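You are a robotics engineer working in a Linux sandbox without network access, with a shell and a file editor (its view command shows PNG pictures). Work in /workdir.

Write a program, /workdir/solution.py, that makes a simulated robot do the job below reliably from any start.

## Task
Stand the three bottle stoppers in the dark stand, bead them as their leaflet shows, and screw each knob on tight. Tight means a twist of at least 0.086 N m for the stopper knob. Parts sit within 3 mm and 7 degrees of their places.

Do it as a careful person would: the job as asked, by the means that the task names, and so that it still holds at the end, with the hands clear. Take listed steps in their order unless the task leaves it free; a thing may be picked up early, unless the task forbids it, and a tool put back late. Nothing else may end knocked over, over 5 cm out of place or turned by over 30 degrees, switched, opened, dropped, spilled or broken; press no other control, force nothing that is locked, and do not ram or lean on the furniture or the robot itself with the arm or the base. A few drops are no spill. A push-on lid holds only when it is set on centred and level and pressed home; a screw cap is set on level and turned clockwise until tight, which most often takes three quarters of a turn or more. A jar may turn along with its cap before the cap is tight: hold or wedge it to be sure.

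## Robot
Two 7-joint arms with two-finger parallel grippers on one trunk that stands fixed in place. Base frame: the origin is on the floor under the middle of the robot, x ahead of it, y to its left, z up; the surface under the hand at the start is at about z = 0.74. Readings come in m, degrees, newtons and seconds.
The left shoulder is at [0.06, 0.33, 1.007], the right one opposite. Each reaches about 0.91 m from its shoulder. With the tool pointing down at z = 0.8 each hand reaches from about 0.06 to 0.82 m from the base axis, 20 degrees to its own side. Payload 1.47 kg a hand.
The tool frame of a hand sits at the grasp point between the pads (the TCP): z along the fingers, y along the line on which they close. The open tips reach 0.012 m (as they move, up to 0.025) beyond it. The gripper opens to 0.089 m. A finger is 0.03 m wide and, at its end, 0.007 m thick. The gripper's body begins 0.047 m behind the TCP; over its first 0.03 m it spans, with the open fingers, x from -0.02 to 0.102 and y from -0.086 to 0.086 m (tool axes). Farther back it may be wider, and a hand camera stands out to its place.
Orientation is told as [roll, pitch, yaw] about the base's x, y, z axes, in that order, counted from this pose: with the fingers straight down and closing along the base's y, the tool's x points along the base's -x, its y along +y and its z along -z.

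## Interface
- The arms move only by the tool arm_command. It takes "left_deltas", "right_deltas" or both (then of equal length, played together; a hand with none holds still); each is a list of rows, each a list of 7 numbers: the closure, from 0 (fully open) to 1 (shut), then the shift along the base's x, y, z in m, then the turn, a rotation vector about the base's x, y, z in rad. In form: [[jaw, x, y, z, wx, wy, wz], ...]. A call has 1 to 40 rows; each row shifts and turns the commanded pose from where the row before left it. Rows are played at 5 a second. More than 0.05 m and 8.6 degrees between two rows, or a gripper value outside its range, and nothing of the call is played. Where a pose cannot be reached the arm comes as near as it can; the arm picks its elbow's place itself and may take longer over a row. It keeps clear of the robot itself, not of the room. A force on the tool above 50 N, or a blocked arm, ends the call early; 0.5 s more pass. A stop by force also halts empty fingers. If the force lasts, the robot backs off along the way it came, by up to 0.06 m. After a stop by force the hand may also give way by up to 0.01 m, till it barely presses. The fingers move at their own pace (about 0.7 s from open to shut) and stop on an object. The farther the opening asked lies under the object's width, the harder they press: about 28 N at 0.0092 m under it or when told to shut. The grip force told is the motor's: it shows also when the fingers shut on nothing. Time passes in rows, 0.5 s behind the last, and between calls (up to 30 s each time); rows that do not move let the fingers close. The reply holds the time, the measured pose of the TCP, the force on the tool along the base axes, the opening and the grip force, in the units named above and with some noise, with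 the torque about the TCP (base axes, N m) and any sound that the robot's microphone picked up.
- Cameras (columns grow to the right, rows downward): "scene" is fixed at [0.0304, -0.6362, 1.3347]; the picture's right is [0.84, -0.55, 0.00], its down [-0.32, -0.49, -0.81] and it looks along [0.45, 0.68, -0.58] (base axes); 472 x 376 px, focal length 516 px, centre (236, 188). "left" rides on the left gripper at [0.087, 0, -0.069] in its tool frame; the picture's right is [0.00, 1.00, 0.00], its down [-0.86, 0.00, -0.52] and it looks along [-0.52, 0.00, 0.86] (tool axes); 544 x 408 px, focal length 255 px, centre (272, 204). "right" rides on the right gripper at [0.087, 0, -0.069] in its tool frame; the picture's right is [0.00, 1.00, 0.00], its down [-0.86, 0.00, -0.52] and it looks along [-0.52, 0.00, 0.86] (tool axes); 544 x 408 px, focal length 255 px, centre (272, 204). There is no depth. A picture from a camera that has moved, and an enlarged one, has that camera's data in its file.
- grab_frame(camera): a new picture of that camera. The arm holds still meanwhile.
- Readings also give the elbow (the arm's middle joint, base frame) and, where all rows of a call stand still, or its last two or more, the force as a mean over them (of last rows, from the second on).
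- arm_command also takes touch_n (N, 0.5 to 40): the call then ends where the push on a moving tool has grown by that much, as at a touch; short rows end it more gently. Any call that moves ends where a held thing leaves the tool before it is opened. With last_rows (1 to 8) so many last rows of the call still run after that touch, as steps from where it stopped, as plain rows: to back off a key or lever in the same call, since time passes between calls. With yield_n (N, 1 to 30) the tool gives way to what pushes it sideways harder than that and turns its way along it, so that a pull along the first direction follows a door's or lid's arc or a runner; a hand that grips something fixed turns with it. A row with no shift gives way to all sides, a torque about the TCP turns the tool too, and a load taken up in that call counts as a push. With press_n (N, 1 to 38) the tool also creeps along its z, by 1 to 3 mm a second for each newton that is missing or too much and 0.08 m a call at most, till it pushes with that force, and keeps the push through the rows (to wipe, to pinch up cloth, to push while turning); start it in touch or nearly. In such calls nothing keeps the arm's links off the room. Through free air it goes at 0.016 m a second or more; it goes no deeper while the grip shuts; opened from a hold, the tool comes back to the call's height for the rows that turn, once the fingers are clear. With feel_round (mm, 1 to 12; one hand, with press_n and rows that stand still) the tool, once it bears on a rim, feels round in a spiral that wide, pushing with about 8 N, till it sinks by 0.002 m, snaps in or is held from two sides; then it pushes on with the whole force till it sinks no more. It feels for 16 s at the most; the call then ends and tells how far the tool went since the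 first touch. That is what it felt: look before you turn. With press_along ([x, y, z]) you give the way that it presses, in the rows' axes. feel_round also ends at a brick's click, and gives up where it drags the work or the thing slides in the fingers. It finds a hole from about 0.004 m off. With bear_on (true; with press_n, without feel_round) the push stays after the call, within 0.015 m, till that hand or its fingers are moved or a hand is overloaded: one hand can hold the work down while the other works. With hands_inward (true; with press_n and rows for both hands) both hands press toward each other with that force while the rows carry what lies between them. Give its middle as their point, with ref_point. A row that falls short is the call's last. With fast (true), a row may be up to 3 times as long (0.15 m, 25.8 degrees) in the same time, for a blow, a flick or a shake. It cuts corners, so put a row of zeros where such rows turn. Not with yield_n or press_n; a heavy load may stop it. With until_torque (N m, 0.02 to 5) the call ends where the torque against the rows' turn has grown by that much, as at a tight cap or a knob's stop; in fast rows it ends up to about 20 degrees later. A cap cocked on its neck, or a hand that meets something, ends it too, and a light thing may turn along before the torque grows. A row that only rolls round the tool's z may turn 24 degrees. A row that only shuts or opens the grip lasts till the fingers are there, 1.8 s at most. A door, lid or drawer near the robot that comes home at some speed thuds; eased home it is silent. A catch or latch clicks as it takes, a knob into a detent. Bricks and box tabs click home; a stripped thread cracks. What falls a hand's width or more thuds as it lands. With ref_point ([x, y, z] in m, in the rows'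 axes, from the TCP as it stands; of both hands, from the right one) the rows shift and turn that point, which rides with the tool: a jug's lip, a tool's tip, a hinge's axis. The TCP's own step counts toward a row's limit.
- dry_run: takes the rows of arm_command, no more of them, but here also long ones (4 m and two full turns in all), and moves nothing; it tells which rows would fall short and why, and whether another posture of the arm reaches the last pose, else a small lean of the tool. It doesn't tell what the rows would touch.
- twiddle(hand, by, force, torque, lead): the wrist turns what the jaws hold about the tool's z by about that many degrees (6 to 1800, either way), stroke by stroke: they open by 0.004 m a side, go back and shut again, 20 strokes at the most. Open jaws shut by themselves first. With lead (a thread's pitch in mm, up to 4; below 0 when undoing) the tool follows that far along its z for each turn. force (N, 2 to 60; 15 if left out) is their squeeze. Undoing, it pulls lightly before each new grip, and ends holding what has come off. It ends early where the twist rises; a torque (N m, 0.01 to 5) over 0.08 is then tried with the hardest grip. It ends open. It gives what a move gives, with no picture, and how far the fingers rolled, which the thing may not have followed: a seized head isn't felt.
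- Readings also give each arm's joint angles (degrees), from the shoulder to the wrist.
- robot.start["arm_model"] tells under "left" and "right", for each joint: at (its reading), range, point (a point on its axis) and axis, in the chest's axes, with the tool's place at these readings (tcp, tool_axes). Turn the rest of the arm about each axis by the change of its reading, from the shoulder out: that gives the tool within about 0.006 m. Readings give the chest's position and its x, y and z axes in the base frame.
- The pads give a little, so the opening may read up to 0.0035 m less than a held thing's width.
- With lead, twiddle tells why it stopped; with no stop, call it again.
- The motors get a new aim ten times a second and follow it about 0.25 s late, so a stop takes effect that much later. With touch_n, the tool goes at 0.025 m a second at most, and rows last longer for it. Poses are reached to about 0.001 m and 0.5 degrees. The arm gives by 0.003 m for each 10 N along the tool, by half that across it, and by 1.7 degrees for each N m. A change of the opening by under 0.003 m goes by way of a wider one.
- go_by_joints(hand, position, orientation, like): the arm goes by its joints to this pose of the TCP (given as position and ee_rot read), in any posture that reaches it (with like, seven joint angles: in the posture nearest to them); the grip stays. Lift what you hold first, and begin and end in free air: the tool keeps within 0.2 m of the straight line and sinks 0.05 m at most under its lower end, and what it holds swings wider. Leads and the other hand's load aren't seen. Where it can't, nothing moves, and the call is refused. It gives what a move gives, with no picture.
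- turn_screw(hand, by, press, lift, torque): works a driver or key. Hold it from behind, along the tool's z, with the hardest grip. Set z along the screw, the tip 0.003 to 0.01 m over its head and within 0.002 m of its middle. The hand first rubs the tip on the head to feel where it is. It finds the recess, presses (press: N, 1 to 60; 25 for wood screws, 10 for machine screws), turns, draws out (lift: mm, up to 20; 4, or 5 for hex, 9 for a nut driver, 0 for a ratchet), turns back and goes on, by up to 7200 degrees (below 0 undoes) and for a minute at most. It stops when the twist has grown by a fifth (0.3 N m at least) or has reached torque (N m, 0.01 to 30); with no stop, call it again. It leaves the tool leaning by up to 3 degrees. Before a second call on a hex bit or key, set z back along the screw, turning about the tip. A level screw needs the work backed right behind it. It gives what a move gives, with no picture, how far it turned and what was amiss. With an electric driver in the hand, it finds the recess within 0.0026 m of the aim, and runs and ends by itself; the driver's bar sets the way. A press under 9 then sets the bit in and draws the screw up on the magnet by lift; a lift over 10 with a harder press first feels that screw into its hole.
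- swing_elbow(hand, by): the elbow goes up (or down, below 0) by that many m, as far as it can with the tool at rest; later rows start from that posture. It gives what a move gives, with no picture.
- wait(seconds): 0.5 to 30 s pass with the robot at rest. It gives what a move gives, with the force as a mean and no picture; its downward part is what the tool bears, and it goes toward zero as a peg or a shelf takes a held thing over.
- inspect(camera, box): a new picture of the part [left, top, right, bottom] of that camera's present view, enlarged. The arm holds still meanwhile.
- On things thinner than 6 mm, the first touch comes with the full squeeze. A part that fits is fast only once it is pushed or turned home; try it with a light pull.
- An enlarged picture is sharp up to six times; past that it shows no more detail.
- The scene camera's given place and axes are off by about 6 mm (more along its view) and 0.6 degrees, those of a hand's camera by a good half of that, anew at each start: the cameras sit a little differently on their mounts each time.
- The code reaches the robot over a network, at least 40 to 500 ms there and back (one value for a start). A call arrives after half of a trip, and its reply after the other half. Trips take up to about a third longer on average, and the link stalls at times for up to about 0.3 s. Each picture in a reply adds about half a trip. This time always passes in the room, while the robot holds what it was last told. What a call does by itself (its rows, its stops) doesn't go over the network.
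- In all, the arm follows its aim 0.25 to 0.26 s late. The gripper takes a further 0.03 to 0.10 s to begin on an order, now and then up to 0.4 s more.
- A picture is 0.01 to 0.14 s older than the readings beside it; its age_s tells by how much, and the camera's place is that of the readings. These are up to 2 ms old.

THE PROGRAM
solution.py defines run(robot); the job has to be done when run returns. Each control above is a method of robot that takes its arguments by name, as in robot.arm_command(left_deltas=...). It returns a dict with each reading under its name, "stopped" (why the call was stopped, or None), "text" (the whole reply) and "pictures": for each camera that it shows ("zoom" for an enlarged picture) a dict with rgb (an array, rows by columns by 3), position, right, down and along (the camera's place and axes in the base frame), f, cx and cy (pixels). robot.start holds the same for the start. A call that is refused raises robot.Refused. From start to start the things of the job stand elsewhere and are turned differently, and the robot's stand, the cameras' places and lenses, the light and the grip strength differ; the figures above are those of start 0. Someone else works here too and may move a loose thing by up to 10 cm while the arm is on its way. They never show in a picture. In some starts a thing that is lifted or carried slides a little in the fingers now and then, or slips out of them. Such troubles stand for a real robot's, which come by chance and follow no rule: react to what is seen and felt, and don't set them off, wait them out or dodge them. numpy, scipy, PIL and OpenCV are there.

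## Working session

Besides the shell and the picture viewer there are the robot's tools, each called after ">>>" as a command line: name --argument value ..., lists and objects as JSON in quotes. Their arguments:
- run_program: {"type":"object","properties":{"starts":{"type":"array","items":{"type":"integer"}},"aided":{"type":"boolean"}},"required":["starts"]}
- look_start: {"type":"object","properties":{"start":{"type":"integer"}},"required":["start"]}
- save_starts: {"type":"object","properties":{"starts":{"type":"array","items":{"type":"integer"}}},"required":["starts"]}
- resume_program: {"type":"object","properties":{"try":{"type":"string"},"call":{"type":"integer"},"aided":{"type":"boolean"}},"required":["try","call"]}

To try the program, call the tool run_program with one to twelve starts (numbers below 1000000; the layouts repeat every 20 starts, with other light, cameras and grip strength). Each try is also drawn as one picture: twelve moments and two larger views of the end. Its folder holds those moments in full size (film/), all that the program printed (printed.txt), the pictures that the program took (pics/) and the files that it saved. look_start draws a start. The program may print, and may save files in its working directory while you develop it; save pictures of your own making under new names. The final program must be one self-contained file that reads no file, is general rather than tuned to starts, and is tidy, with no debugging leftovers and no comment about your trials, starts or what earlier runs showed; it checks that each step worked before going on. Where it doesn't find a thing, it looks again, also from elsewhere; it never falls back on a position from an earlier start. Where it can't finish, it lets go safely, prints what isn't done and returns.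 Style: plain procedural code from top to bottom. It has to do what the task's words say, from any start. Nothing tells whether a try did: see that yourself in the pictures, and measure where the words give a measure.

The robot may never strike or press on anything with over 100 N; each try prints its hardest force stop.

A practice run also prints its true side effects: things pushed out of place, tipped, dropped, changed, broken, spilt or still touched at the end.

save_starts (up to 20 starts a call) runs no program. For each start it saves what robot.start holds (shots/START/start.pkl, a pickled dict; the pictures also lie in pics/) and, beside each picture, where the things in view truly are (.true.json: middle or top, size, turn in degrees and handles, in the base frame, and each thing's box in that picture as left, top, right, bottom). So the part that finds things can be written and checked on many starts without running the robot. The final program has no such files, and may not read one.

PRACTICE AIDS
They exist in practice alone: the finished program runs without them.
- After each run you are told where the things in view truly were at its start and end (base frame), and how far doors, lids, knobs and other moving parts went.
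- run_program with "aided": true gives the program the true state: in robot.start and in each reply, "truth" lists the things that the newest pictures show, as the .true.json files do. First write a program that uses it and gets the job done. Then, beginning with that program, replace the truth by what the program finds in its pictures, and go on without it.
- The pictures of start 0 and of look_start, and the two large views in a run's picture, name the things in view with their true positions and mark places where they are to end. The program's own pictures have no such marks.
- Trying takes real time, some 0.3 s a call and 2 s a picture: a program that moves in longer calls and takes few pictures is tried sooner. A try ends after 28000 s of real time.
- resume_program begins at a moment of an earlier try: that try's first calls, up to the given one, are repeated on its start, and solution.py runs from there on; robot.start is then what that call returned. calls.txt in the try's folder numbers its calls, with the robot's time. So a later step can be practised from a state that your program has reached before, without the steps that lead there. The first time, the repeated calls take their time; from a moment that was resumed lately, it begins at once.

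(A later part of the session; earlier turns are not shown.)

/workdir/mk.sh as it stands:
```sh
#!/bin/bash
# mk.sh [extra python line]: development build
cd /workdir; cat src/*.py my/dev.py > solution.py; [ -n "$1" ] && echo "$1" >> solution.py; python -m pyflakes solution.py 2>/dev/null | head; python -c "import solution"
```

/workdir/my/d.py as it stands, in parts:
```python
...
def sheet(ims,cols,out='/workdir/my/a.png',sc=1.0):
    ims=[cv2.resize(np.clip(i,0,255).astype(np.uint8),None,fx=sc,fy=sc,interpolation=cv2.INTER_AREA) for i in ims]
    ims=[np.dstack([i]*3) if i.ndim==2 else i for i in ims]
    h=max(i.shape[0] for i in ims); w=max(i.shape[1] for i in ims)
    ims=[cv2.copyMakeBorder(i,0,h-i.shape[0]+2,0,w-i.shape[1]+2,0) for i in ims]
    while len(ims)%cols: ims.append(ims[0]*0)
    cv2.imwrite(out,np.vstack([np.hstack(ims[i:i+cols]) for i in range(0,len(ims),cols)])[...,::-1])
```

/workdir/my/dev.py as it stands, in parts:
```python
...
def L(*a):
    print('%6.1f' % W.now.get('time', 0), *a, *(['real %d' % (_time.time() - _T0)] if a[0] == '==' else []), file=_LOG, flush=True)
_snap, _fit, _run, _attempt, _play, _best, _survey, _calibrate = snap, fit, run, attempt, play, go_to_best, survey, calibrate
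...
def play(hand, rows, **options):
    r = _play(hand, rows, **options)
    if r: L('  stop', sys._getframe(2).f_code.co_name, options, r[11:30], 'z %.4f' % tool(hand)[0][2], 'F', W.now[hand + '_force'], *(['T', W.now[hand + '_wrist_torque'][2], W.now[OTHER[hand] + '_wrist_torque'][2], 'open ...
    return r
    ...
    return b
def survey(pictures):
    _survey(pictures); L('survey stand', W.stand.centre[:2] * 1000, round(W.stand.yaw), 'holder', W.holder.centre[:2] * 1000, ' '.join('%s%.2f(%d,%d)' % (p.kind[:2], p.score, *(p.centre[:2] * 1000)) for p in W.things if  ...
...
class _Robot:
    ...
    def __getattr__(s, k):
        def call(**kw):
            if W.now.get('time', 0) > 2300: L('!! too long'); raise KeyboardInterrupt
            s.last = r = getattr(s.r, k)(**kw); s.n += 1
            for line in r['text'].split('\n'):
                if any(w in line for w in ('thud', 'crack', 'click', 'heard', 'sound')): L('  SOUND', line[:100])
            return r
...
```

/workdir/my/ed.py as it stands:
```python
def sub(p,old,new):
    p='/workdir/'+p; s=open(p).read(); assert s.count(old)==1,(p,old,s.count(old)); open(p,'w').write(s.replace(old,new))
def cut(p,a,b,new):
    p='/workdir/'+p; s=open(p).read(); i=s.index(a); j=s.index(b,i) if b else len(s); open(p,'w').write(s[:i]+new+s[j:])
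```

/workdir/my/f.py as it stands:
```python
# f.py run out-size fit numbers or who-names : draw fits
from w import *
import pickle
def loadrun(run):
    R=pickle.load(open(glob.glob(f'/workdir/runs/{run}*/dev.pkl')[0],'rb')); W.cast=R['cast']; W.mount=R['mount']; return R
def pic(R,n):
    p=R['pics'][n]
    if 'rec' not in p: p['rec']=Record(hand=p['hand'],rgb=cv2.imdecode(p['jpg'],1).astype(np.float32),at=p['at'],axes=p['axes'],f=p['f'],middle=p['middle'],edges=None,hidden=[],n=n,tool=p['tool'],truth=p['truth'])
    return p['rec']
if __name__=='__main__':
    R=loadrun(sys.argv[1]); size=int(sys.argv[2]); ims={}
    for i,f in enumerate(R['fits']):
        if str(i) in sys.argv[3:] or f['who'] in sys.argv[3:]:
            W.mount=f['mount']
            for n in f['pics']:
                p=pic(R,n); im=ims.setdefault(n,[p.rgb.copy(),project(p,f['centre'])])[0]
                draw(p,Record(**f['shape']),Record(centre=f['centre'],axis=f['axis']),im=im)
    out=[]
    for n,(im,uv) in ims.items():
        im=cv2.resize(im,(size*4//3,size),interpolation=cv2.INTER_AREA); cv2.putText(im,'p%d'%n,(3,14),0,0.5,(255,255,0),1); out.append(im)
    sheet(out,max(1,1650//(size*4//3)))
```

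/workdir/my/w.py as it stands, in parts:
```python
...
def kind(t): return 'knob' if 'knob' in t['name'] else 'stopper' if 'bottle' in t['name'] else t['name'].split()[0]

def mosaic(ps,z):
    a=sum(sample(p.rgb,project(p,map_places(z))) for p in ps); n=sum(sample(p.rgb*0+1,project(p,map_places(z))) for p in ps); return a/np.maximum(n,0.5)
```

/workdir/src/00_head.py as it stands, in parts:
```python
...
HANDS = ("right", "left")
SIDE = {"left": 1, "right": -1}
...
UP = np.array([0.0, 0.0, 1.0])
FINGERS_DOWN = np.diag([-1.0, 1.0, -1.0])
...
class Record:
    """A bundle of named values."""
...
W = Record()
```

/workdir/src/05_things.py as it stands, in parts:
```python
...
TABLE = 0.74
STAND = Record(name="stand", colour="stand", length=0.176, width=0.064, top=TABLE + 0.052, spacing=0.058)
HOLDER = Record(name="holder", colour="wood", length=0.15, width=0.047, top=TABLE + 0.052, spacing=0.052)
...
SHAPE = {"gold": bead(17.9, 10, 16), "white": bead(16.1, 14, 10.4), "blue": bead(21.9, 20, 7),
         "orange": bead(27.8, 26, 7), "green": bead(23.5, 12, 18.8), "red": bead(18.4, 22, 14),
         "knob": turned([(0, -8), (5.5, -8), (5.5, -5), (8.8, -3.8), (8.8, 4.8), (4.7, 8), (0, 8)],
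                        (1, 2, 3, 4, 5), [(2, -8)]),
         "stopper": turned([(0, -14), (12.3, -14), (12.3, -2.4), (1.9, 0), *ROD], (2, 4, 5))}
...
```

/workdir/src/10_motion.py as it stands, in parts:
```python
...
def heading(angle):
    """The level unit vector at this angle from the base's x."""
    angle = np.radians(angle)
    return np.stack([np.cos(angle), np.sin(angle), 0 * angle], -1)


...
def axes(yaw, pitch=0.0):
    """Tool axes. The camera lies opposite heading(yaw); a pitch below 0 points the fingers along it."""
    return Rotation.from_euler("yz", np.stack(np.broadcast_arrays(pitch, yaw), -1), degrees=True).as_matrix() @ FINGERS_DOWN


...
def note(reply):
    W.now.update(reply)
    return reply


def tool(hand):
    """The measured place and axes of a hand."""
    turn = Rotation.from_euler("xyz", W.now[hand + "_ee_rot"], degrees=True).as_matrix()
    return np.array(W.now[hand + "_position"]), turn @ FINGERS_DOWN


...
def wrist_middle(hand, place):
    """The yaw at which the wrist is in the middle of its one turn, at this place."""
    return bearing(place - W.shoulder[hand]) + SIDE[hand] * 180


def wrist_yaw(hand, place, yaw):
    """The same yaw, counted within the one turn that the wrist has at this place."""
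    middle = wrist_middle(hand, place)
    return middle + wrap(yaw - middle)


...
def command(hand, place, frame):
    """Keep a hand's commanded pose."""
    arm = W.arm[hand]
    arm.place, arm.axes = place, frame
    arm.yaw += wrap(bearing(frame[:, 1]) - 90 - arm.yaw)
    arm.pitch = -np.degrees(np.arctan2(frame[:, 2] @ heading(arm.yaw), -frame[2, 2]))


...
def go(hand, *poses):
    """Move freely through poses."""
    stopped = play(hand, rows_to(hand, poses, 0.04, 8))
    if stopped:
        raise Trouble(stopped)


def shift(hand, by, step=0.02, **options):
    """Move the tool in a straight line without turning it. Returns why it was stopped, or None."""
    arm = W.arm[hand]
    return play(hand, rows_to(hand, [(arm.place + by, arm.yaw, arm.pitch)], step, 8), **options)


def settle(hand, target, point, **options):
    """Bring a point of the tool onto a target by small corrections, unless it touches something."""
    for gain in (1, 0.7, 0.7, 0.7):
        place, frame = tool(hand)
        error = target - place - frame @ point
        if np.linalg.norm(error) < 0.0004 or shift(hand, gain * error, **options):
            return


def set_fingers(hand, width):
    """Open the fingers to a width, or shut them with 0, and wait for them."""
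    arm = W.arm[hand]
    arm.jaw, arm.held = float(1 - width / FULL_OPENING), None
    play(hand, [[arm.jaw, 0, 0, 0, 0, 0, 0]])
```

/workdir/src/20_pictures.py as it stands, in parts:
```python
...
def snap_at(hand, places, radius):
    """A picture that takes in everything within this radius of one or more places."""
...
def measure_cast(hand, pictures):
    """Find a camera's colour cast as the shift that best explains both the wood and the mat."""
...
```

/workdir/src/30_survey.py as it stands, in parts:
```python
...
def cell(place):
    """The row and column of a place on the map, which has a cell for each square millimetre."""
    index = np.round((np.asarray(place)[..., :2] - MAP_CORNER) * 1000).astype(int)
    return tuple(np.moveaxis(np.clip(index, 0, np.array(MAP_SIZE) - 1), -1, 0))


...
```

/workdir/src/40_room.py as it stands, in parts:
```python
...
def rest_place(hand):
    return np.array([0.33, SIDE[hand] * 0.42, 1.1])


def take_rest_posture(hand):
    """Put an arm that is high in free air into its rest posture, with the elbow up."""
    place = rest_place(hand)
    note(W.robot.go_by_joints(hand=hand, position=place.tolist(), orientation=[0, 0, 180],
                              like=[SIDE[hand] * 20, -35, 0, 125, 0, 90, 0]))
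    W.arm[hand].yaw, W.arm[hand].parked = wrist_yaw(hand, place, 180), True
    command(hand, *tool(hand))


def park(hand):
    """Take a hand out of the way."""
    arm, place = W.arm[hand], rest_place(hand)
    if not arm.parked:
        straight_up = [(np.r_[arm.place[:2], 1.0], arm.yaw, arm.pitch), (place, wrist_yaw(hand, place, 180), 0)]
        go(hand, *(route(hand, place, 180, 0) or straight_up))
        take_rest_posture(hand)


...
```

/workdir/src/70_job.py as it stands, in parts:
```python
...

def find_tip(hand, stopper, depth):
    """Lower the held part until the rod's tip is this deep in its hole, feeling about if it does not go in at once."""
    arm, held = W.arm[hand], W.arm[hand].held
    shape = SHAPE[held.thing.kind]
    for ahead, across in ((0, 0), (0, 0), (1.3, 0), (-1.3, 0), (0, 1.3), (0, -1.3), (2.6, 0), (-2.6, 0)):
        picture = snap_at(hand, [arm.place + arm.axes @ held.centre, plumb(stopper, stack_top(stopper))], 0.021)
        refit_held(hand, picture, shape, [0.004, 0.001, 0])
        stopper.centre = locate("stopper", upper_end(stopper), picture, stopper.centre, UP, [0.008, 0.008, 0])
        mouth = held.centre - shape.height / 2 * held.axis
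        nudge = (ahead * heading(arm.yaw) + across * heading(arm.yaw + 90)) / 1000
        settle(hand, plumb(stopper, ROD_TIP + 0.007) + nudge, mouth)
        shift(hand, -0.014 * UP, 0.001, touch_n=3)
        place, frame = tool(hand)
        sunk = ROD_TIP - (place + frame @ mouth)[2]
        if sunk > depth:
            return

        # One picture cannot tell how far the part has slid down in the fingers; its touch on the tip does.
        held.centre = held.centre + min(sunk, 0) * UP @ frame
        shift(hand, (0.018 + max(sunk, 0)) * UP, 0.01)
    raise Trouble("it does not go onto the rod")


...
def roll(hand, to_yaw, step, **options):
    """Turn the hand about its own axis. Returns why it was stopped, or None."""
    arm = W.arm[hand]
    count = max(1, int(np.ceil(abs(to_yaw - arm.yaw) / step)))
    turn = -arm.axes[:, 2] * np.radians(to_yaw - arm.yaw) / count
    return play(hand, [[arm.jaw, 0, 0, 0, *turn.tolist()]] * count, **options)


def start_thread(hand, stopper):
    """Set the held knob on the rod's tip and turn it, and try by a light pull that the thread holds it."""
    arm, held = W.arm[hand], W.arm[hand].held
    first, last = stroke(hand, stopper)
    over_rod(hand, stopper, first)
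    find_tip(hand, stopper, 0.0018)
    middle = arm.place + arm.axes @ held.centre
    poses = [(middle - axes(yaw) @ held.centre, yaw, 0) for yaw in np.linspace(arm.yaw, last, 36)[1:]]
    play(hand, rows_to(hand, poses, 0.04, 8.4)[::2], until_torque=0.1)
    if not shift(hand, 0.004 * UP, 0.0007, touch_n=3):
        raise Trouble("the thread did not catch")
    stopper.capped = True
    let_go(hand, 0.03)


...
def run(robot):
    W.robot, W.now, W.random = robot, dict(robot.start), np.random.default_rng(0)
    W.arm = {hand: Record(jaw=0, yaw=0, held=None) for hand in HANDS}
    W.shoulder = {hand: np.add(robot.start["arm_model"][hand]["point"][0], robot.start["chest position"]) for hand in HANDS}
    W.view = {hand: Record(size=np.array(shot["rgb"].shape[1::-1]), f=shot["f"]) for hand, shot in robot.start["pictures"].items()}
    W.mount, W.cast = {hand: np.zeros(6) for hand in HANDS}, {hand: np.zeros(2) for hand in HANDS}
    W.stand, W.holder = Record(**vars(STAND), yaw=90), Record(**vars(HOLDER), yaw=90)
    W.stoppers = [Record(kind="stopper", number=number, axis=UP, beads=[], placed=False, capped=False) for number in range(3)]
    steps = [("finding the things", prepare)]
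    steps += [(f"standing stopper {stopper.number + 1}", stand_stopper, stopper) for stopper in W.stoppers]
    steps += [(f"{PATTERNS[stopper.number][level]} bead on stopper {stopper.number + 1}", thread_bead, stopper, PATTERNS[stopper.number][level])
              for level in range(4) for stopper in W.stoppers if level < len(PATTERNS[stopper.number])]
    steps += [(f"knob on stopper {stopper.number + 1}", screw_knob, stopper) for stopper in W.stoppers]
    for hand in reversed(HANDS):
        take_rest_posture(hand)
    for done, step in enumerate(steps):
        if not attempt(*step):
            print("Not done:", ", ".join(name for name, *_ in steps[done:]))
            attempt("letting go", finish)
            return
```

```bash
cd /workdir; for s in 160 157 146 143; do echo $s; grep -A90 "at over_rod" runs/025_start$s/log.txt | sed -n '/refit_held knob/,$p' | grep -v "fit#.* find_tip\|stop " | cut -c1-230 | sed 's/([-0-9.,]*):/:/g' | head -32; done
```

```text
160
 369.2   fit#62 refit_held knob p39 0.33 moved [-0.8  0.2  0. ] lean 0
 369.2   fit#63 see rod p39 0.45 moved [ 0.  -0.8  0. ] lean 0
 380.8 S [0 0] [0.2 0.1] [ 0.3 -0.2  1.4]
 388.4 S [-0.4 -0.4] [-0.5 -1. ] [-0.  -0.8  3. ]
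 435.6 G -1.2,-2.2:0.2 -1.9,-1.1:0.1 -1.5,-1.7:0.1 -0.9,-1.2:0.1 -1.1,-1.1:0.1 -0.7,0.0:0.0 -1.1,0.4:0.2
 480.9 G -1.6,-2.0:0.3 -0.4,-1.5:0.2 -0.9,-1.3:3.2 -1.0,-0.8:2.9 -0.1,0.0:1.6 -1.3,-0.3:0.1 -1.0,0.9:0.3
 527.6 G -0.3,-1.9:0.9 -0.2,-1.7:1.3 0.1,-1.5:0.8 -0.8,-1.9:0.3 -0.1,-0.0:2.7 -0.5,-0.0:0.3 0.2,0.1:0.9
 579.8 G -0.5,-2.5:0.0 0.3,-1.7:3.0 0.3,-0.9:3.2 0.5,-0.2:3.0 0.1,-0.0:3.1 0.0,0.2:0.4 -0.5,0.2:0.3
 630.1 G 0.4,-2.1:3.0 0.5,-2.3:3.1 1.2,-0.9:3.0 0.3,-0.9:2.6 0.5,-0.5:2.3 0.1,0.2:0.2 1.0,0.8:0.1
 683.3 G 0.5,-2.8:2.9 1.4,-0.8:3.0 0.1,-1.5:3.0 1.2,-1.0:2.8 0.6,0.4:2.4 1.3,0.2:3.0 1.4,1.1:0.3
 728.4 G 1.8,-2.0:2.6 1.3,-1.5:3.0 1.3,-1.0:2.6 0.9,-0.5:-0.2 1.1,0.5:0.5 1.7,-0.2:-0.2 1.5,0.3:-0.2
 728.4 centre [ 0.6 -1.1] 19
 800.3 hard 1.0:2.7>2.7(0.1,-0.3) 1.4:-0.2>-0.2(0.3,-0.3) 1.1:-0.3>0.0(-0.1,1.0) 0.9:-0.1>-0.1(0.1,0.1) 1.6:0.0>0.0(-0.3,0.4) 1.2:-0.0>-0.0(-0.3,0.5) 2.0:2.8>2.9(-0.2,0.3)
 801.3   fit#64 refit_held knob p40 0.32 moved [ 0.3 -0.1  0. ] lean 0
 801.3   fit#65 see rod p40 0.43 moved [ 0.1 -0.4  0. ] lean 0
 879.6 press 0.4:2.9>3.0(-0.1,0.1) 0.8:1.4>3.2(-0.3,0.5) 0.6:3.0>3.0(-0.2,0.3) 0.5:0.2>-0.0(-0.4,0.8) 0.9:2.8>2.8(-0.2,0.2) 1.8:0.7>2.9(-0.3,0.3) 1.6:0.1>0.2(-0.4,0.4)
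 880.6   fit#66 refit_held knob p41 0.31 moved [0.4 0.1 0. ] lean 0
 880.6   fit#67 see rod p41 0.37 moved [-0.1 -1.5  0. ] lean 0
 950.0 yield 1.1:-0.0>0.1(-0.6,0.5) 0.8:0.2>0.3(-0.2,-0.1) 1.2:2.3>3.1(0.1,0.1) 1.1:-0.1>0.2(-0.9,0.8) 1.1:0.1>0.2(-0.9,0.6) 1.2:0.2>0.2(-0.2,0.4) 2.4:3.1>3.1(-0.0,-0.2)
 951.0   fit#68 refit_held knob p42 0.30 moved [-0.2 -0.1  0. ] lean 0
 951.0   fit#69 see rod p42 0.42 moved [-0.9 -1.2  0. ] lean 0
1028.1 roll 1.2:0.1>0.2(-0.7,1.6) 1.0:0.4>3.0(0.0,0.9) 0.9:3.0>3.1(-0.2,-0.2) 1.3:0.3>0.5(-1.2,1.0) 0.6:2.6>3.2(-0.9,0.7) 1.4:0.9>3.4(-0.4,0.6) 1.8:2.7>3.2(-0.8,1.2)
1029.1   fit#70 refit_held knob p43 0.33 moved [ 0.3 -0.5  0. ] lean 2
1029.1   fit#71 see rod p43 0.17 moved [ 4.5 -3.4  0. ] lean 0
1112.0 circle 1.2:-0.0>1.4(0.5,-1.4) 0.4:0.3>1.1(-0.9,0.1) 1.1:1.1>1.1(0.2,0.0) 1.2:0.9>1.0(0.1,-0.3) 0.8:0.7>0.7(-0.0,0.0) 1.0:-0.5>0.8(-0.2,-0.4) 1.2:0.6>0.6(0.3,0.6)
1113.0   fit#72 refit_held knob p44 0.32 moved [-0.7  0.2  0. ] lean 2
1113.0   fit#73 see rod p44 0.20 moved [ 3.5 -0.9  0. ] lean 0
1118.3 J0 [32.9, 0.1, 8.6, 127.1, 0.4, 53.2, -139.0]
1125.9 J1 [29.7, 0.3, 12.0, 126.7, 0.0, 53.5, 133.6]
157
 407.0   fit#67 refit_held knob p41 0.29 moved [-0.8  0.5  0. ] lean 1
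 407.0   fit#68 see rod p41 0.41 moved [-0.5 -1.   0. ] lean 0
 420.4 S [0 0] [-0.9 -0.1] [ 0.1 -0.3  3.2]
 470.8 G -1.3,-1.0:0.4 -1.2,-1.0:3.0 -1.5,-1.3:0.3 -1.2,-0.4:2.7 -0.5,0.3:0.4 -0.6,0.8:3.3 -1.3,1.7:0.3
 526.6 G -0.2,-1.0:3.2 -1.1,-1.1:3.5 -0.9,-1.2:3.3 -1.2,-0.7:2.8 -1.0,-0.7:3.4 -0.8,0.4:2.8 -0.6,1.0:3.6
 578.4 G -0.3,-1.4:0.4 -1.1,-1.0:1.1 -1.0,-0.1:0.9 -0.1,-0.3:3.2 0.5,0.6:0.2 -0.6,0.3:0.2 -0.2,1.4:0.2
 636.6 G -0.5,-1.0:0.3 -0.4,-0.3:1.2 -0.4,-0.8:3.3 -0.5,-0.6:3.4 0.2,0.7:3.3 -0.3,0.2:1.3 0.0,1.1:0.1
 693.5 G 0.3,-1.6:0.2 0.5,-1.3:3.2 0.0,-1.5:0.1 0.3,-1.0:3.3 0.2,-0.1:3.2 -0.6,0.0:1.2 0.2,0.9:0.3
 752.6 G 0.8,-1.0:3.0 0.6,-1.2:3.2 1.6,-0.3:3.3 0.2,-0.1:1.4 1.2,0.5:3.3 1.5,0.3:3.4 0.7,1.7:3.2
 808.8 G 1.0,-1.3:3.1 1.7,-0.5:2.5 0.7,-0.8:3.2 1.8,-0.1:0.2 1.5,-0.2:0.2 0.6,0.4:0.3 1.4,0.5:0.2
 808.8 centre [ 0.  -0.4] 26
 888.5 hard 0.5:1.7>3.3(-0.1,0.1) 0.1:0.4>0.5(0.4,0.3) 0.7:0.7>3.4(0.3,-0.7) 1.5:0.4>0.3(-0.8,0.7) 2.1:0.4>0.4(-0.3,0.4) 0.8:0.5>0.5(-0.1,0.3) 2.1:3.5>3.6(-0.1,0.3)
 889.6   fit#69 refit_held knob p42 0.29 moved [ 0.7 -0.4  0. ] lean 1
 889.6   fit#70 see rod p42 0.41 moved [ 0.9 -0.   0. ] lean 0
 974.5 press 0.9:0.4>0.5(-0.4,0.5) 0.7:3.5>3.6(-0.1,0.0) 0.5:3.5>3.6(-0.1,0.2) 1.9:0.3>0.5(-0.3,0.6) 1.3:0.5>0.6(-0.2,0.6) 0.5:3.3>3.3(-0.0,0.1) 1.9:0.4>0.5(-0.3,0.5)
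 975.6   fit#71 refit_held knob p43 0.29 moved [-0.1 -0.3  0. ] lean 0
 975.6   fit#72 see rod p43 0.38 moved [-0.9 -0.5  0. ] lean 0
1065.1 yield 1.4:3.4>3.4(0.2,-0.0) 1.3:1.2>3.4(0.5,-0.1) 1.2:0.3>0.3(-0.2,0.3) 0.7:3.2>3.3(0.1,0.0) 0.9:0.3>3.3(-0.9,0.3) 1.8:3.2>3.3(0.0,0.2) 1.9:0.3>0.5(-0.1,0.6)
1066.2   fit#73 refit_held knob p44 0.29 moved [0.2 0.5 0. ] lean 2
1066.2   fit#74 see rod p44 0.39 moved [-0.6  0.2  0. ] lean 0
1158.0 roll 0.9:0.3>3.1(-0.2,0.2) 0.2:2.6>3.4(-1.4,1.5) 0.7:3.0>3.5(0.2,0.6) 1.1:2.8>3.2(-1.3,0.9) 1.0:3.2>3.3(-0.1,0.4) 0.7:1.3>3.2(-2.4,1.7) 1.4:-0.3>1.5(-0.7,0.3)
1159.1   fit#75 refit_held knob p45 0.30 moved [-0.2  0.1  0. ] lean 2
1159.1   fit#76 see rod p45 0.11 moved [-0. -6.  0.] lean 0
1250.6 circle 0.1:-1.5>-0.7(-0.0,0.7) 0.3:-0.4>0.2(-0.5,-0.1) 0.6:0.8>1.6(-0.2,0.2) 1.1:0.7>1.8(-0.4,-0.4) 0.8:2.1>2.2(0.3,0.4) 0.3:1.2>1.8(-0.5,-0.5) 1.6:2.0>2.1(-0.1,0.0)
1251.8   fit#77 refit_held knob p46 0.29 moved [0.1 0.6 0. ] lean 4
1251.8   fit#78 see rod p46 0.11 moved [ 0.2 -4.8  0. ] lean 0
1257.9 J0 [27.3, 18.3, 18.2, 104.1, -6.6, 59.4, 138.2]
146
 469.3   fit#66 refit_held knob p50 0.35 moved [0.1 0.8 0. ] lean 0
 469.3   fit#67 see rod p50 0.47 moved [0.3 1.1 0. ] lean 0
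 482.4 S [0 0] [0.3 0.1] [-0.2  0.5  3.6]
 537.3 G -0.8,-0.6:1.3 -2.1,-0.6:0.5 -2.2,0.7:0.6 -0.9,0.8:0.6 -0.9,0.5:3.3 -0.6,1.3:3.0 -1.5,1.2:0.7
 586.8 G -1.7,-1.5:1.5 -0.3,-0.2:3.6 -0.9,0.2:1.5 -1.7,0.2:2.8 -1.0,0.9:0.5 -0.9,1.1:3.7 -1.0,0.9:0.4
 644.0 G -0.8,-1.9:0.3 -0.9,0.0:3.4 -0.3,-0.1:0.9 0.2,0.5:3.3 -1.2,0.5:0.3 -0.6,1.3:2.9 -0.3,1.2:3.4
 699.9 G -0.3,-0.3:3.2 0.7,-0.5:1.2 0.2,0.5:3.4 0.2,0.6:0.4 0.5,1.0:3.3 0.1,1.4:0.7 -0.3,1.9:0.4
 752.0 G 0.4,-0.9:0.1 0.7,-0.5:0.4 1.0,0.5:0.5 0.2,1.6:0.3 -0.5,0.6:0.4 0.1,0.7:0.4 -0.1,1.5:0.4
 803.4 G 0.8,-0.2:0.2 0.9,0.6:0.4 0.9,0.2:0.4 1.6,0.0:0.3 0.8,0.7:0.5 0.3,0.3:0.3 0.5,1.6:0.6
 857.2 G 1.4,-1.0:0.4 0.8,0.3:0.3 1.7,-0.4:0.4 1.6,0.1:0.2 1.8,0.4:0.4 1.4,0.9:0.6 0.3,2.2:3.4
 857.2 centre [-0.4  0.7] 13
 933.1 hard 1.2:0.4>0.4(0.6,1.0) 0.8:0.4>0.5(-0.1,1.3) 1.0:0.3>0.5(0.2,0.6) 1.0:0.6>0.3(-0.2,0.7) 1.1:0.0>0.4(0.5,0.9) 0.4:0.4>0.3(-0.4,0.2) 1.7:0.6>0.4(0.2,-0.3)
 934.2   fit#68 refit_held knob p51 0.37 moved [ 0.1 -0.   0. ] lean 1
 934.2   fit#69 see rod p51 0.43 moved [0.9 3.4 0. ] lean 0
1015.5 press 0.5:3.3>3.3(-0.1,0.2) 0.7:0.6>3.4(-0.1,-0.1) 1.3:0.8>0.8(-0.1,0.1) 0.9:0.8>3.6(0.2,0.1) 0.9:0.7>0.8(-0.2,0.4) 1.5:1.0>1.1(-0.1,0.3) 1.4:0.9>1.0(-0.5,0.9)
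1016.6   fit#70 refit_held knob p52 0.38 moved [0.4 0.1 0. ] lean 0
1016.6   fit#71 see rod p52 0.39 moved [-0.  -0.1  0. ] lean 0
1101.7 yield 0.4:3.5>3.5(0.1,-0.1) 1.3:0.6>0.7(0.3,0.2) 1.5:0.7>0.7(-0.2,0.5) 1.9:3.3>3.4(-0.0,0.4) 1.4:0.6>3.8(-0.9,-0.6) 1.1:0.3>0.6(-0.2,0.7) 1.8:0.4>0.5(0.1,0.3)
1102.8   fit#72 refit_held knob p53 0.37 moved [-0.5 -0.3  0. ] lean 1
1102.8   fit#73 see rod p53 0.38 moved [-0.9 -0.7  0. ] lean 0
1188.7 roll 1.2:2.8>3.0(-1.2,2.3) 1.2:0.6>0.6(-1.0,0.9) 0.5:3.0>3.6(-1.8,1.9) 1.4:2.4>3.2(-0.3,1.0) 1.7:0.7>2.7(-0.8,1.5) 1.1:-0.1>1.2(-0.6,0.2) 0.8:0.3>1.7(-0.3,2.1)
1189.8   fit#74 refit_held knob p54 0.35 moved [-0.9  0.6  0. ] lean 2
1189.8   fit#75 see rod p54 0.21 moved [7.5 0.5 0. ] lean 0
1274.5 circle 0.5:-2.8>-1.3(0.3,-1.5) 0.7:-1.3>-0.8(-0.1,-0.0) 0.8:-0.6>-0.0(-0.0,0.5) 0.8:-0.2>0.6(-0.9,-0.6) 1.6:-0.2>0.8(0.5,0.3) 1.6:-0.1>0.6(-1.3,0.6) 1.5:0.3>0.6(0.4,0.3)
1275.7   fit#76 refit_held knob p55 0.32 moved [-0.2 -0.1  0. ] lean 2
1275.7   fit#77 see rod p55 0.17 moved [ 4.7 -1.1  0. ] lean 0
1281.7 J0 [40.3, -6.4, 7.7, 134.2, 1.8, 52.0, -132.6]
1289.4 J1 [23.1, -6.2, 25.0, 133.4, 3.7, 52.5, 131.4]
143
 447.7   fit#69 refit_held knob p50 0.37 moved [-0.   0.6  0. ] lean 0
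 447.7   fit#70 see rod p50 0.44 moved [-0.1 -0.6  0. ] lean 0
 459.3 S [0 0] [-0.2  0.8] [0.1 0.6 3.1]
 508.1 G -1.4,-1.1:-0.1 -0.4,-0.5:2.3 -1.3,-0.4:0.1 -0.4,0.4:-0.1 -1.3,0.3:1.0 -1.4,1.8:0.1 -1.3,1.6:0.1
 558.5 G -0.3,-0.4:3.0 0.2,0.2:3.2 -0.6,0.1:3.2 -0.6,0.6:3.3 -0.3,0.5:3.3 -0.1,1.3:0.9 -1.3,2.0:0.8
 605.0 G -0.2,0.2:3.2 0.2,-0.7:0.4 -0.2,0.3:3.2 -0.5,-0.3:3.0 -0.5,-0.3:3.1 -0.2,1.8:0.2 -0.2,1.8:0.3
 653.5 G 0.1,0.1:-0.0 0.3,0.1:0.3 0.4,0.8:1.1 -0.0,0.6:3.2 -0.0,2.0:0.0 -0.5,0.7:0.3 0.3,1.0:0.8
 702.9 G 0.7,0.2:0.1 0.3,-1.0:0.2 0.7,0.7:3.1 1.3,0.7:3.1 0.6,1.0:3.1 0.2,0.6:2.6 0.8,2.3:3.1
 755.9 G 1.2,-1.3:2.8 0.7,0.0:3.3 0.8,0.7:3.1 1.2,0.7:3.0 1.3,2.1:0.3 0.7,1.0:3.2 0.6,1.8:2.6
 807.1 G 1.8,-0.8:2.9 2.1,-0.5:2.6 1.1,-0.5:3.0 1.7,1.1:0.1 1.9,1.3:0.0 1.1,1.2:0.9 1.5,1.7:2.9
 807.1 centre [0.5 0.4] 25
 879.5 hard 0.6:3.1>3.1(0.0,0.0) 0.9:-0.1>0.0(-0.1,0.2) 1.3:0.0>3.1(0.3,-0.7) 2.0:0.1>0.1(-0.0,0.2) 1.8:0.0>0.1(-0.1,0.3) 1.2:-0.2>-0.1(0.4,-0.0) 1.0:0.2>3.1(-0.9,-0.0)
 880.5   fit#71 refit_held knob p51 0.38 moved [0.5 0.7 0. ] lean 0
 880.5   fit#72 see rod p51 0.51 moved [0.2 1.4 0. ] lean 0
 955.0 press 0.9:2.9>2.9(-0.1,0.1) 1.0:2.9>3.0(-0.1,0.2) 0.9:2.7>2.8(-0.2,0.2) 1.2:2.8>2.9(-0.2,0.2) 1.9:0.0>0.1(-0.7,1.0) 1.3:0.1>0.3(-0.6,0.9) 1.7:1.4>3.2(-0.2,-0.4)
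 955.9   fit#73 refit_held knob p52 0.34 moved [ 0.2 -0.8  0. ] lean 1
 955.9   fit#74 see rod p52 0.44 moved [0.3 0.5 0. ] lean 0
1024.7 yield 1.7:2.9>2.9(-0.0,-0.1) 1.0:-0.1>0.1(-0.7,1.4) 0.7:2.8>2.9(-0.4,1.3) 0.6:2.7>2.8(-0.0,-0.1) 1.1:0.1>0.3(-0.4,0.4) 1.0:-0.0>0.2(-0.5,0.8) 1.5:0.1>0.2(-0.2,0.0)
1025.7   fit#75 refit_held knob p53 0.36 moved [ 0.1 -0.1  0. ] lean 0
1025.7   fit#76 see rod p53 0.42 moved [-0.5 -0.5  0. ] lean 0
1103.0 roll 0.5:3.0>3.4(-0.4,0.6) 1.3:3.3>3.5(-0.5,-0.0) 0.5:0.5>0.7(-1.1,1.2) 1.5:3.4>3.6(0.2,0.3) 1.9:3.3>3.5(-0.4,0.9) 0.2:0.4>0.6(-1.4,0.9) 2.0:0.5>0.7(-1.0,1.1)
1104.0   fit#77 refit_held knob p54 0.35 moved [0.3 0.4 0. ] lean 0
1104.0   fit#78 see rod p54 0.43 moved [-0.9  0.7  0. ] lean 0
1182.2 circle 0.9:0.6>3.4(-1.0,0.2) 1.3:0.5>3.5(0.3,-0.6) 1.1:3.2>3.4(-0.3,0.5) 1.0:0.2>0.3(0.2,0.4) 1.0:3.2>3.3(-0.0,-0.0) 1.9:0.3>0.3(-0.1,0.1) 2.5:0.2>0.3(0.1,0.2)
1183.2   fit#79 refit_held knob p55 0.35 moved [-0.1 -0.1  0. ] lean 0
1183.2   fit#80 see rod p55 0.41 moved [-0.9 -0.2  0. ] lean 0
1188.5 J0 [27.5, 6.3, 16.4, 119.5, -2.1, 54.6, -135.3]
1196.1 J1 [38.9, 6.1, 4.4, 119.6, -0.6, 54.1, 135.6]
1201.5 parked [-9.2, -37.4, -6.2, 127.7, -3.7, 89.5, -14.0]
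```

```bash
cd /workdir && cat > my/x3.py <<'EOF'

def run(robot):
    global STOP_AT
    STOP_AT = 'finding'
    try: _run(_Robot(robot))
    except KeyboardInterrupt: pass
    J = lambda h: np.round(W.now[h + '_joint angles']).astype(int)
    def jump(hand, place, yaw, pitch, like):
        e = Rotation.from_matrix(axes(yaw, pitch) @ FINGERS_DOWN).as_euler('xyz', degrees=True)
        note(W.robot.go_by_joints(hand=hand, position=list(place), orientation=e.tolist(), like=like)); W.arm[hand].yaw = yaw; command(hand, *tool(hand))
    rnd = np.random.default_rng(int(W.now['left_position'][0] * 1e4))
    for k in range(22):
        hand = 'left' if k % 2 == 0 else 'right'; s = SIDE[hand]; arm = W.arm[hand]
        place = np.array([0.454, 0.03, 1.05]) if k < 2 else np.array([rnd.uniform(0.3, 0.52), rnd.uniform(-0.08, 0.12), 1.05])
        try:
            if k == 0: jump('right', (0.44, 0.035, 0.96), -9, -55, [21, 24, 46, 129, -89, 67, -41])
            mid = wrist_middle(hand, place)
            a = rnd.uniform(-20, 50) * (k > 1)
            jump(hand, place, mid + 135, 0, [4 + a, 10, 35 - a, 116, -7, 56, 142] if hand == 'left' else [4 + a, 10, 35 - a, 116, -7, 56, -142])
            o = [J(hand)]; roll(hand, mid + (-135 if k < 12 else 100), 8.4); o.append(J(hand))
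            go(hand, (rest_place(hand), wrist_yaw(hand, rest_place(hand), 180), 0)); o.append(J(hand))
            try: take_rest_posture(hand); L(hand, *o, 'ok', J(hand))
            except robot.Refused as e:
                L(hand, *o, 'REFUSED', e, W.now[hand + '_elbow'], tool(hand)[0])
                for by in ([0, 0, -0.06], [0.06, 0, 0], [0, 0, 0.03]):
                    try: jump(hand, rest_place(hand) + by, wrist_yaw(hand, rest_place(hand), 180), 0, [s * 20, -35, 0, 125, 0, 90, 0]); L('  ok', by, J(hand)); break
                    except robot.Refused: L('  no', by)
            if k == 0: take_rest_posture('right')
        except Exception as e: L('err', k, repr(e))
EOF
./mk.sh "$(cat my/x3.py)"
```

```text
(no output)
```

>>> run_program --starts '[157]' --aided true

```text
start 157: the program ran to its end; ended at 298 s after 88 calls; force stops 0; side effects: none; picture: runs/026_start157/film.png
truly, at the start (base frame, m): dark stopper stand middle [0.457, -0.027, 0.766], turned -89.0 degrees; bottle stopper middle [0.6, 0.052, 0.807], turned -92.0 degrees; gold disc bead middle [0.564, 0.116, 0.745], turned -33.0 degrees; blue ball bead middle [0.449, -0.178, 0.759], turned 37.0 degrees; gold disc bead middle [0.563, 0.243, 0.745], turned -88.0 degrees; white ball bead middle [0.389, -0.061, 0.747], turned -128.0 degrees; bottle stopper middle [0.598, 0.0, 0.807], turned -92.0 degrees; white ball bead middle [0.381, 0.018, 0.747], turned -2.0 degrees; orange ball bead middle [0.291, -0.086, 0.753], turned 69.0 degrees; white ball bead middle [0.347, -0.024, 0.747], turned 122.0 degrees; bottle stopper middle [0.596, -0.052, 0.807], turned -92.0 degrees; green ring bead middle [0.525, -0.082, 0.746], turned -180.0 degrees; gold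 disc bead middle [0.366, 0.074, 0.745], turned 96.0 degrees; red barrel bead middle [0.3, -0.271, 0.751], turned -131.0 degrees; gold disc bead middle [0.371, -0.278, 0.745], turned 122.0 degrees; stopper knob middle [0.438, -0.256, 0.749], turned -10.0 degrees
truly, at the end (base frame, m): dark stopper stand middle [0.457, -0.027, 0.766], turned -89.0 degrees; bottle stopper middle [0.6, 0.052, 0.807], turned -92.0 degrees; gold disc bead middle [0.564, 0.116, 0.745], turned -33.0 degrees; blue ball bead middle [0.449, -0.178, 0.759], turned 37.0 degrees; gold disc bead middle [0.563, 0.243, 0.745], turned -88.0 degrees; white ball bead middle [0.389, -0.061, 0.747], turned -128.0 degrees; bottle stopper middle [0.598, 0.0, 0.807], turned -92.0 degrees; white ball bead middle [0.381, 0.018, 0.747], turned -2.0 degrees; orange ball bead middle [0.291, -0.086, 0.753], turned 69.0 degrees; white ball bead middle [0.347, -0.024, 0.747], turned 122.0 degrees; bottle stopper middle [0.596, -0.052, 0.807], turned -92.0 degrees; green ring bead middle [0.525, -0.082, 0.746], turned -180.0 degrees; gold disc bead middle [0.366, 0.074, 0.745], turned 96.0 degrees; red barrel bead middle [0.3, -0.271, 0.751], turned -131.0 degrees; gold disc bead middle [0.371, -0.278, 0.745], turned 122.0 degrees; stopper knob middle [0.438, -0.256, 0.749], turned -10.0 degrees
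```

```bash
cd /workdir; cat runs/026*/log.txt | sed 's/  */ /g' | cut -c1-220
```

```text
 9.2 err 0 Refused('it found no way there; nothing moved')
 24.4 right [ 26 11 18 90 -4 79 -132] [ 42 11 1 89 0 80 136] [ 38 -50 -32 126 -24 98 12] ok [ -9 -37 -6 128 -4 90 -14]
 42.3 left [ 30 -9 24 113 4 76 132] [ 46 -9 8 113 1 76 -136] [ -8 -38 -6 128 -4 90 -13] ok [ 5 -39 -15 128 -9 90 -7]
 58.0 right [ 23 0 12 103 0 77 -135] [ 22 1 12 103 0 77 135] [ 25 -44 -27 127 -18 94 3] ok [ -9 -37 -6 128 -4 90 -14]
 75.9 left [ 43 -19 2 122 1 76 134] [ 85 -23 -33 122 -13 78 -123] [ 19 -42 -23 127 -15 93 0] ok [ 5 -39 -15 127 -9 91 -7]
 92.3 right [ 33 16 7 83 -2 81 -134] [ 55 17 -20 82 5 82 131] [ 50 -56 -37 126 -31 102 20] ok [ -9 -37 -6 127 -4 90 -14]
 110.1 left [ 25 -10 15 114 3 76 132] [ 42 -10 -1 114 0 76 -135] [ -6 -38 -8 128 -5 90 -12] ok [ 5 -39 -15 127 -9 91 -7]
 124.9 right [ 22 -16 26 118 7 76 -141] [-28 -38 60 116 32 86 107] [ -8 -37 -7 127 -4 90 -13] ok [ -8 -37 -7 128 -4 90 -13]
 142.7 left [ 12 -4 21 108 2 76 134] [ 21 -4 12 108 1 76 -136] [-22 -37 2 128 2 90 -20] ok [ 5 -39 -15 127 -9 90 -7]
 158.6 right [ 57 -8 -5 112 -1 76 -134] [ 42 -8 9 112 1 76 134] [ 44 -53 -35 126 -27 100 16] ok [ -9 -37 -6 128 -4 90 -14]
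 176.3 left [ 42 -22 -3 125 -1 77 136] [ 91 -31 -42 124 -20 81 -116] [ 25 -44 -26 127 -18 94 3] ok [ 5 -39 -15 128 -9 90 -7]
 192.3 right [ 50 -2 2 105 0 77 -135] [ 42 -2 10 105 1 77 134] [ 41 -51 -34 126 -26 99 13] ok [ -9 -37 -6 128 -4 90 -14]
 202.6 left [ 30 4 24 99 -1 78 136] [ 29 4 25 99 -1 77 101] [ 20 -42 -24 127 -16 93 1] ok [ 5 -39 -15 127 -9 91 -7]
 213.8 right [ 12 -7 31 110 4 76 -138] [ 10 -8 33 110 4 76 -104] [-34 -38 10 128 6 90 -26] ok [ -9 -37 -6 128 -4 90 -14]
 223.4 left [ 14 0 24 104 0 77 135] [ 14 -1 23 104 1 76 100] [ 8 -39 -18 127 -11 91 -5] ok [ 5 -39 -15 127 -9 91 -7]
 234.4 right [ 38 5 22 98 -2 78 -133] [ 39 5 21 98 -2 78 -99] [ -4 -38 -10 128 -6 90 -11] ok [ -9 -37 -6 127 -4 90 -14]
 244.6 left [ 26 -3 31 106 2 76 134] [ 27 -3 30 106 2 76 98] [ 22 -43 -25 127 -17 93 1] ok [ 5 -39 -15 127 -10 91 -7]
 255.9 right [ 20 -15 24 117 6 76 -140] [ 16 -15 27 117 7 76 -106] [-32 -38 8 128 5 90 -25] ok [ -9 -37 -6 128 -4 90 -14]
 265.8 left [ 37 -10 3 114 0 76 135] [ 39 -10 1 114 0 76 100] [ 39 -50 -33 126 -25 98 12] ok [ 5 -39 -15 127 -9 90 -7]
 276.2 right [ 33 -7 2 111 0 76 -135] [ 31 -7 4 111 0 76 -100] [ -6 -38 -8 127 -5 90 -12] ok [ -9 -37 -6 128 -4 90 -14]
 287.0 left [ 52 7 -1 95 0 78 135] [ 50 7 1 95 0 78 100] [ 43 -52 -35 126 -27 99 15] ok [ 5 -39 -15 127 -9 90 -7]
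 298.0 right [ 46 -3 2 107 0 76 -135] [ 44 -3 3 107 0 76 -100] [ 3 -39 -14 128 -9 90 -8] ok [ -9 -38 -6 128 -4 90 -14]
```

```bash
cd /workdir && cat > my/k9.py <<'EOF'
import re,numpy as np
np.set_printoptions(precision=2,suppress=True)
for s in (160,157,146,143):
    A=[];D=[];Z=[]
    G=[l for l in open(f'runs/025_start{s}/log.txt') if ' G ' in l]
    for i,l in enumerate(G):
        for j,m in enumerate(re.findall(r'(\S+?),(\S+?)\((\S+?),(\S+?)\):(\S+)',l.split(' G ')[1])):
            m=np.array(m,float); A.append(m[:2]-[0.4*i-1.2,0.4*j-1.2]); D.append(m[2:4]); Z.append(m[4])
    A=np.array(A);A-=A.mean(0);D=np.array(D);Z=np.array(Z); out=Z<0.7
    print(s,'a sd',A.std(0),'d mean',D[out].mean(0),'sd',D[out].std(0),'b sd',(A+D)[out].std(0),'corr',[round(np.corrcoef(A[out,k],D[out,k])[0,1],2) for k in (0,1)])
EOF
python my/k9.py; grep "hold_head right" runs/024_start143/log.txt | tail -1
```

```text
160 a sd [0.4  0.42] d mean [-0.29  0.2 ] sd [0.58 0.47] b sd [0.56 0.44] corr [np.float64(-0.4), np.float64(-0.54)]
157 a sd [0.42 0.42] d mean [-0.03  0.3 ] sd [0.52 0.48] b sd [0.49 0.43] corr [np.float64(-0.46), np.float64(-0.56)]
146 a sd [0.48 0.46] d mean [-0.31  0.12] sd [0.56 0.62] b sd [0.54 0.64] corr [np.float64(-0.46), np.float64(-0.38)]
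143 a sd [0.36 0.54] d mean [-0.15 -0.14] sd [0.6  0.34] b sd [0.5  0.58] corr [np.float64(-0.55), np.float64(-0.32)]
1246.3   at hold_head right [388. -51. 834.] yaw -295 pitch -65 cost 4.0 off [ 0.4 -0.2 -0.4] J [ -6   2  32 158 132  49  16]
```

```bash
cd /workdir && cat > my/e1.py <<'EOF'
from ed import *
sub('src/10_motion.py','for gain in (1, 0.7, 0.7, 0.7):','for gain in (1, 0.6, 0.4, 0.3):')
sub('src/10_motion.py','def set_fingers(','''def press_down(hand, force):
    """Press what the hand holds straight down for a moment."""
    play(hand, [[W.arm[hand].jaw, 0, 0, 0, 0, 0, 0]] * 8, press_n=force, press_along=[0, 0, -1])
    command(hand, *tool(hand))


def set_fingers(''')
cut('src/70_job.py','def find_tip(','        picture = snap_at(hand, [arm','''def find_tip(hand, stopper, depth):
    """Lower the held part until the rod's tip is this deep in its hole, trying in a spiral about where it seems to be."""
    arm, held = W.arm[hand], W.arm[hand].held
    shape = SHAPE[held.thing.kind]
    for misses in range(16):
''')
sub('src/70_job.py','''        nudge = (ahead * heading(arm.yaw) + across * heading(arm.yaw + 90)) / 1000
''','''        nudge = 0.0005 * np.sqrt(max(misses - 1, 0)) * heading(arm.yaw + 137.5 * (misses - 1))
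''')
sub('src/70_job.py','''        shift(hand, -0.014 * UP, 0.001, touch_n=3)
''','''        if shift(hand, -0.014 * UP, 0.001, touch_n=3):
            press_down(hand, 5)
''')
sub('src/70_job.py','find_tip(hand, stopper, 0.0018)','find_tip(hand, stopper, 0.0023)')
cut('src/40_room.py','def take_rest_posture(','def park(','''def take_rest_posture(hand):
    """Put an arm that is high in free air into its rest posture, with the elbow up, if the robot finds a way there."""
    place = rest_place(hand)
    try:
        note(W.robot.go_by_joints(hand=hand, position=place.tolist(), orientation=[0, 0, 180],
                                  like=[SIDE[hand] * 20, -35, 0, 125, 0, 90, 0]))
    except W.robot.Refused:
        return
    W.arm[hand].yaw, W.arm[hand].parked = wrist_yaw(hand, place, 180), True
    command(hand, *tool(hand))


''')
sub('src/70_job.py','''    W.arm = {hand: Record(jaw=0, yaw=0, held=None) for hand in HANDS}
    W.shoulder = {hand: np.add(robot.start["arm_model"][hand]["point"][0], robot.start["chest position"]) for hand in HANDS}
''','''    W.shoulder = {hand: np.add(robot.start["arm_model"][hand]["point"][0], robot.start["chest position"]) for hand in HANDS}
    W.arm = {hand: Record(jaw=0, yaw=wrist_middle(hand, tool(hand)[0]), held=None, parked=False) for hand in HANDS}
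''')
sub('src/70_job.py','''    for hand in reversed(HANDS):
        take_rest_posture(hand)
''','''    for hand in reversed(HANDS):
        command(hand, *tool(hand))
        take_rest_posture(hand)
''')
sub('my/dev.py',"            s.last = r = getattr(s.r, k)(**kw); s.n += 1","""            try: s.last = r = getattr(s.r, k)(**kw); s.n += 1
            except s.Refused as e: L('  REFUSED', k, kw if k == 'go_by_joints' else '', e, W.now['left_joint angles'], W.now['right_joint angles'], W.now['left_elbow'], W.now['right_elbow']); raise""")
sub('my/dev.py',"def survey(pictures):","""_press = press_down
def press_down(hand, force):
    _press(hand, force); L('  pressed z %.4f' % tool(hand)[0][2])
def survey(pictures):""")
EOF
(cd my && python e1.py); cat > my/s9.py <<'EOF'
from f import *
import os
def truth(R):
    T={}
    for p in R['pics'][:8]:
        for t in p['truth'] or []:
            if 'bead' in t['name'] or 'knob' in t['name']: T[tuple(np.round(t['centre'],2))]=t
    return list(T.values())
for d in sorted(glob.glob('/workdir/runs/02[0245]*/dev.pkl')):
    run=d.split('/')[3]; R=loadrun(run); ps=[pic(R,n) for n in range(8)]
    for h in HANDS: measure_cast(h,[p for p in ps if p.hand==h])
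    W.arm={h:Record(held=None) for h in HANDS}; W.stand, W.holder = Record(**vars(STAND), yaw=90), Record(**vars(HOLDER), yaw=90)
    W.stoppers = [Record(kind="stopper", number=n, axis=UP, beads=[], placed=False, capped=False) for n in range(3)]
    survey(ps); parts=W.things[3:]
    o=[]
    for k,n in (('gold',4),('blue',1),('orange',1),('green',1),('red',1),('white',6)):
        s=[p.score for p in parts if p.kind==k or (k=='white' and p.kind=='knob')]+[0]*7; o.append('%s %.2f/%.2f'%(k[:2],s[n-1],s[n]))
    print(run,*o,W.cast['left'],W.cast['right'])
EOF
cd my && time python s9.py
```

```text
020_start108 go 0.35/0.27 bl 0.64/0.00 or 0.58/0.00 gr 0.67/0.00 re 0.68/0.00 wh 0.42/0.26 [ 0.02 -0.1 ] [ 0.03 -0.11]
020_start117 go 0.69/0.19 bl 0.43/0.00 or 0.56/0.00 gr 0.65/0.00 re 0.64/0.00 wh 0.42/0.28 [-0.02 -0.08] [ 0.01 -0.09]
022_start120 go 0.51/0.23 bl 0.55/0.00 or 0.58/0.00 gr 0.69/0.00 re 0.25/0.00 wh 0.54/0.28 [-0.   -0.09] [-0.01 -0.06]
022_start123 go 0.44/0.30 bl 0.65/0.00 or 0.51/0.00 gr 0.65/0.00 re 0.59/0.00 wh 0.55/0.27 [ 0.02 -0.1 ] [ 0.02 -0.1 ]
022_start128 go 0.43/0.20 bl 0.64/0.00 or 0.60/0.00 gr 0.66/0.00 re 0.70/0.00 wh 0.38/0.23 [ 0.05 -0.14] [ 0.03 -0.1 ]
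022_start137 go 0.73/0.21 bl 0.43/0.00 or 0.55/0.00 gr 0.67/0.00 re 0.65/0.00 wh 0.45/0.28 [ 0.03 -0.1 ] [ 0.03 -0.1 ]
024_start142 go 0.48/0.37 bl 0.47/0.00 or 0.48/0.00 gr 0.56/0.00 re 0.49/0.00 wh 0.54/0.26 [ 0.05 -0.13] [ 0.11 -0.16]
024_start143 go 0.66/0.36 bl 0.66/0.00 or 0.50/0.00 gr 0.61/0.00 re 0.53/0.00 wh 0.54/0.30 [ 0.04 -0.13] [ 0.02 -0.12]
024_start146 go 0.55/0.21 bl 0.64/0.00 or 0.49/0.00 gr 0.81/0.00 re 0.66/0.00 wh 0.27/0.25 [ 0.02 -0.1 ] [ 0.06 -0.13]
024_start148 go 0.40/0.23 bl 0.64/0.00 or 0.57/0.00 gr 0.68/0.00 re 0.69/0.00 wh 0.49/0.25 [-0.01 -0.1 ] [ 0.04 -0.08]
024_start152 go 0.77/0.36 bl 0.64/0.00 or 0.53/0.00 gr 0.88/0.00 re 0.54/0.00 wh 0.55/0.25 [-0.   -0.07] [ 0.01 -0.06]
024_start156 go 0.73/0.40 bl 0.59/0.14 or 0.36/0.00 gr 0.73/0.00 re 0.41/0.00 wh 0.67/0.18 [-0.   -0.06] [ 0.03 -0.09]
024_start157 go 0.74/0.21 bl 0.44/0.00 or 0.56/0.00 gr 0.66/0.00 re 0.67/0.00 wh 0.45/0.26 [ 0.02 -0.09] [-0.01 -0.09]
024_start158 go 0.70/0.51 bl 0.65/0.00 or 0.52/0.00 gr 0.76/0.00 re 0.57/0.00 wh 0.58/0.14 [ 0.08 -0.13] [ 0.1  -0.15]
025_start143 go 0.66/0.35 bl 0.62/0.00 or 0.50/0.00 gr 0.60/0.00 re 0.54/0.00 wh 0.52/0.29 [ 0.04 -0.13] [ 0.02 -0.12]
025_start146 go 0.55/0.19 bl 0.64/0.00 or 0.50/0.00 gr 0.81/0.00 re 0.67/0.00 wh 0.28/0.25 [ 0.02 -0.1 ] [ 0.06 -0.13]
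025_start157 go 0.73/0.17 bl 0.43/0.00 or 0.58/0.00 gr 0.66/0.00 re 0.68/0.00 wh 0.42/0.27 [ 0.02 -0.09] [-0.01 -0.09]
025_start160 go 0.56/0.29 bl 0.57/0.00 or 0.60/0.00 gr 0.70/0.00 re 0.20/0.00 wh 0.58/0.28 [ 0.03 -0.11] [ 0.02 -0.08]
real	4m31.517s
user	5m15.867s
sys	0m14.714s
```

```bash
cd /workdir && cat > my/s10.py <<'EOF'
from f import *
ims=[]
for run in ('025_start160','024_start146','024_start148','024_start156','024_start157'):
    R=loadrun(run); ps=[pic(R,n) for n in range(8)]
    W.arm={h:Record(held=None) for h in HANDS}; W.stand, W.holder = Record(**vars(STAND), yaw=90), Record(**vars(HOLDER), yaw=90)
    W.stoppers = [Record(kind="stopper", number=n, axis=UP, beads=[], placed=False, capped=False) for n in range(3)]
    survey(ps); m=mosaic(ps,TABLE+0.011)
    for p in W.things[3:]:
        if p.score<0.46:
            i,j=cell(p.centre); im=cv2.resize(cv2.getRectSubPix(m,(70,70),(float(j),float(i)))[::-1,::-1],(160,160),interpolation=cv2.INTER_CUBIC)
            cv2.putText(im,'%s %s %.2f'%(run[-3:],p.kind[:2],p.score),(2,12),0,0.45,(255,0,255),1); cv2.putText(im,'%d,%d o%d'%(*(p.centre[:2]*1000),W.off_mat[i,j]*1000),(2,155),0,0.45,(255,0,255),1); ims.append(im)
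sheet(ims,10)
EOF
cd my && python s10.py
```

```text
(no output)
```

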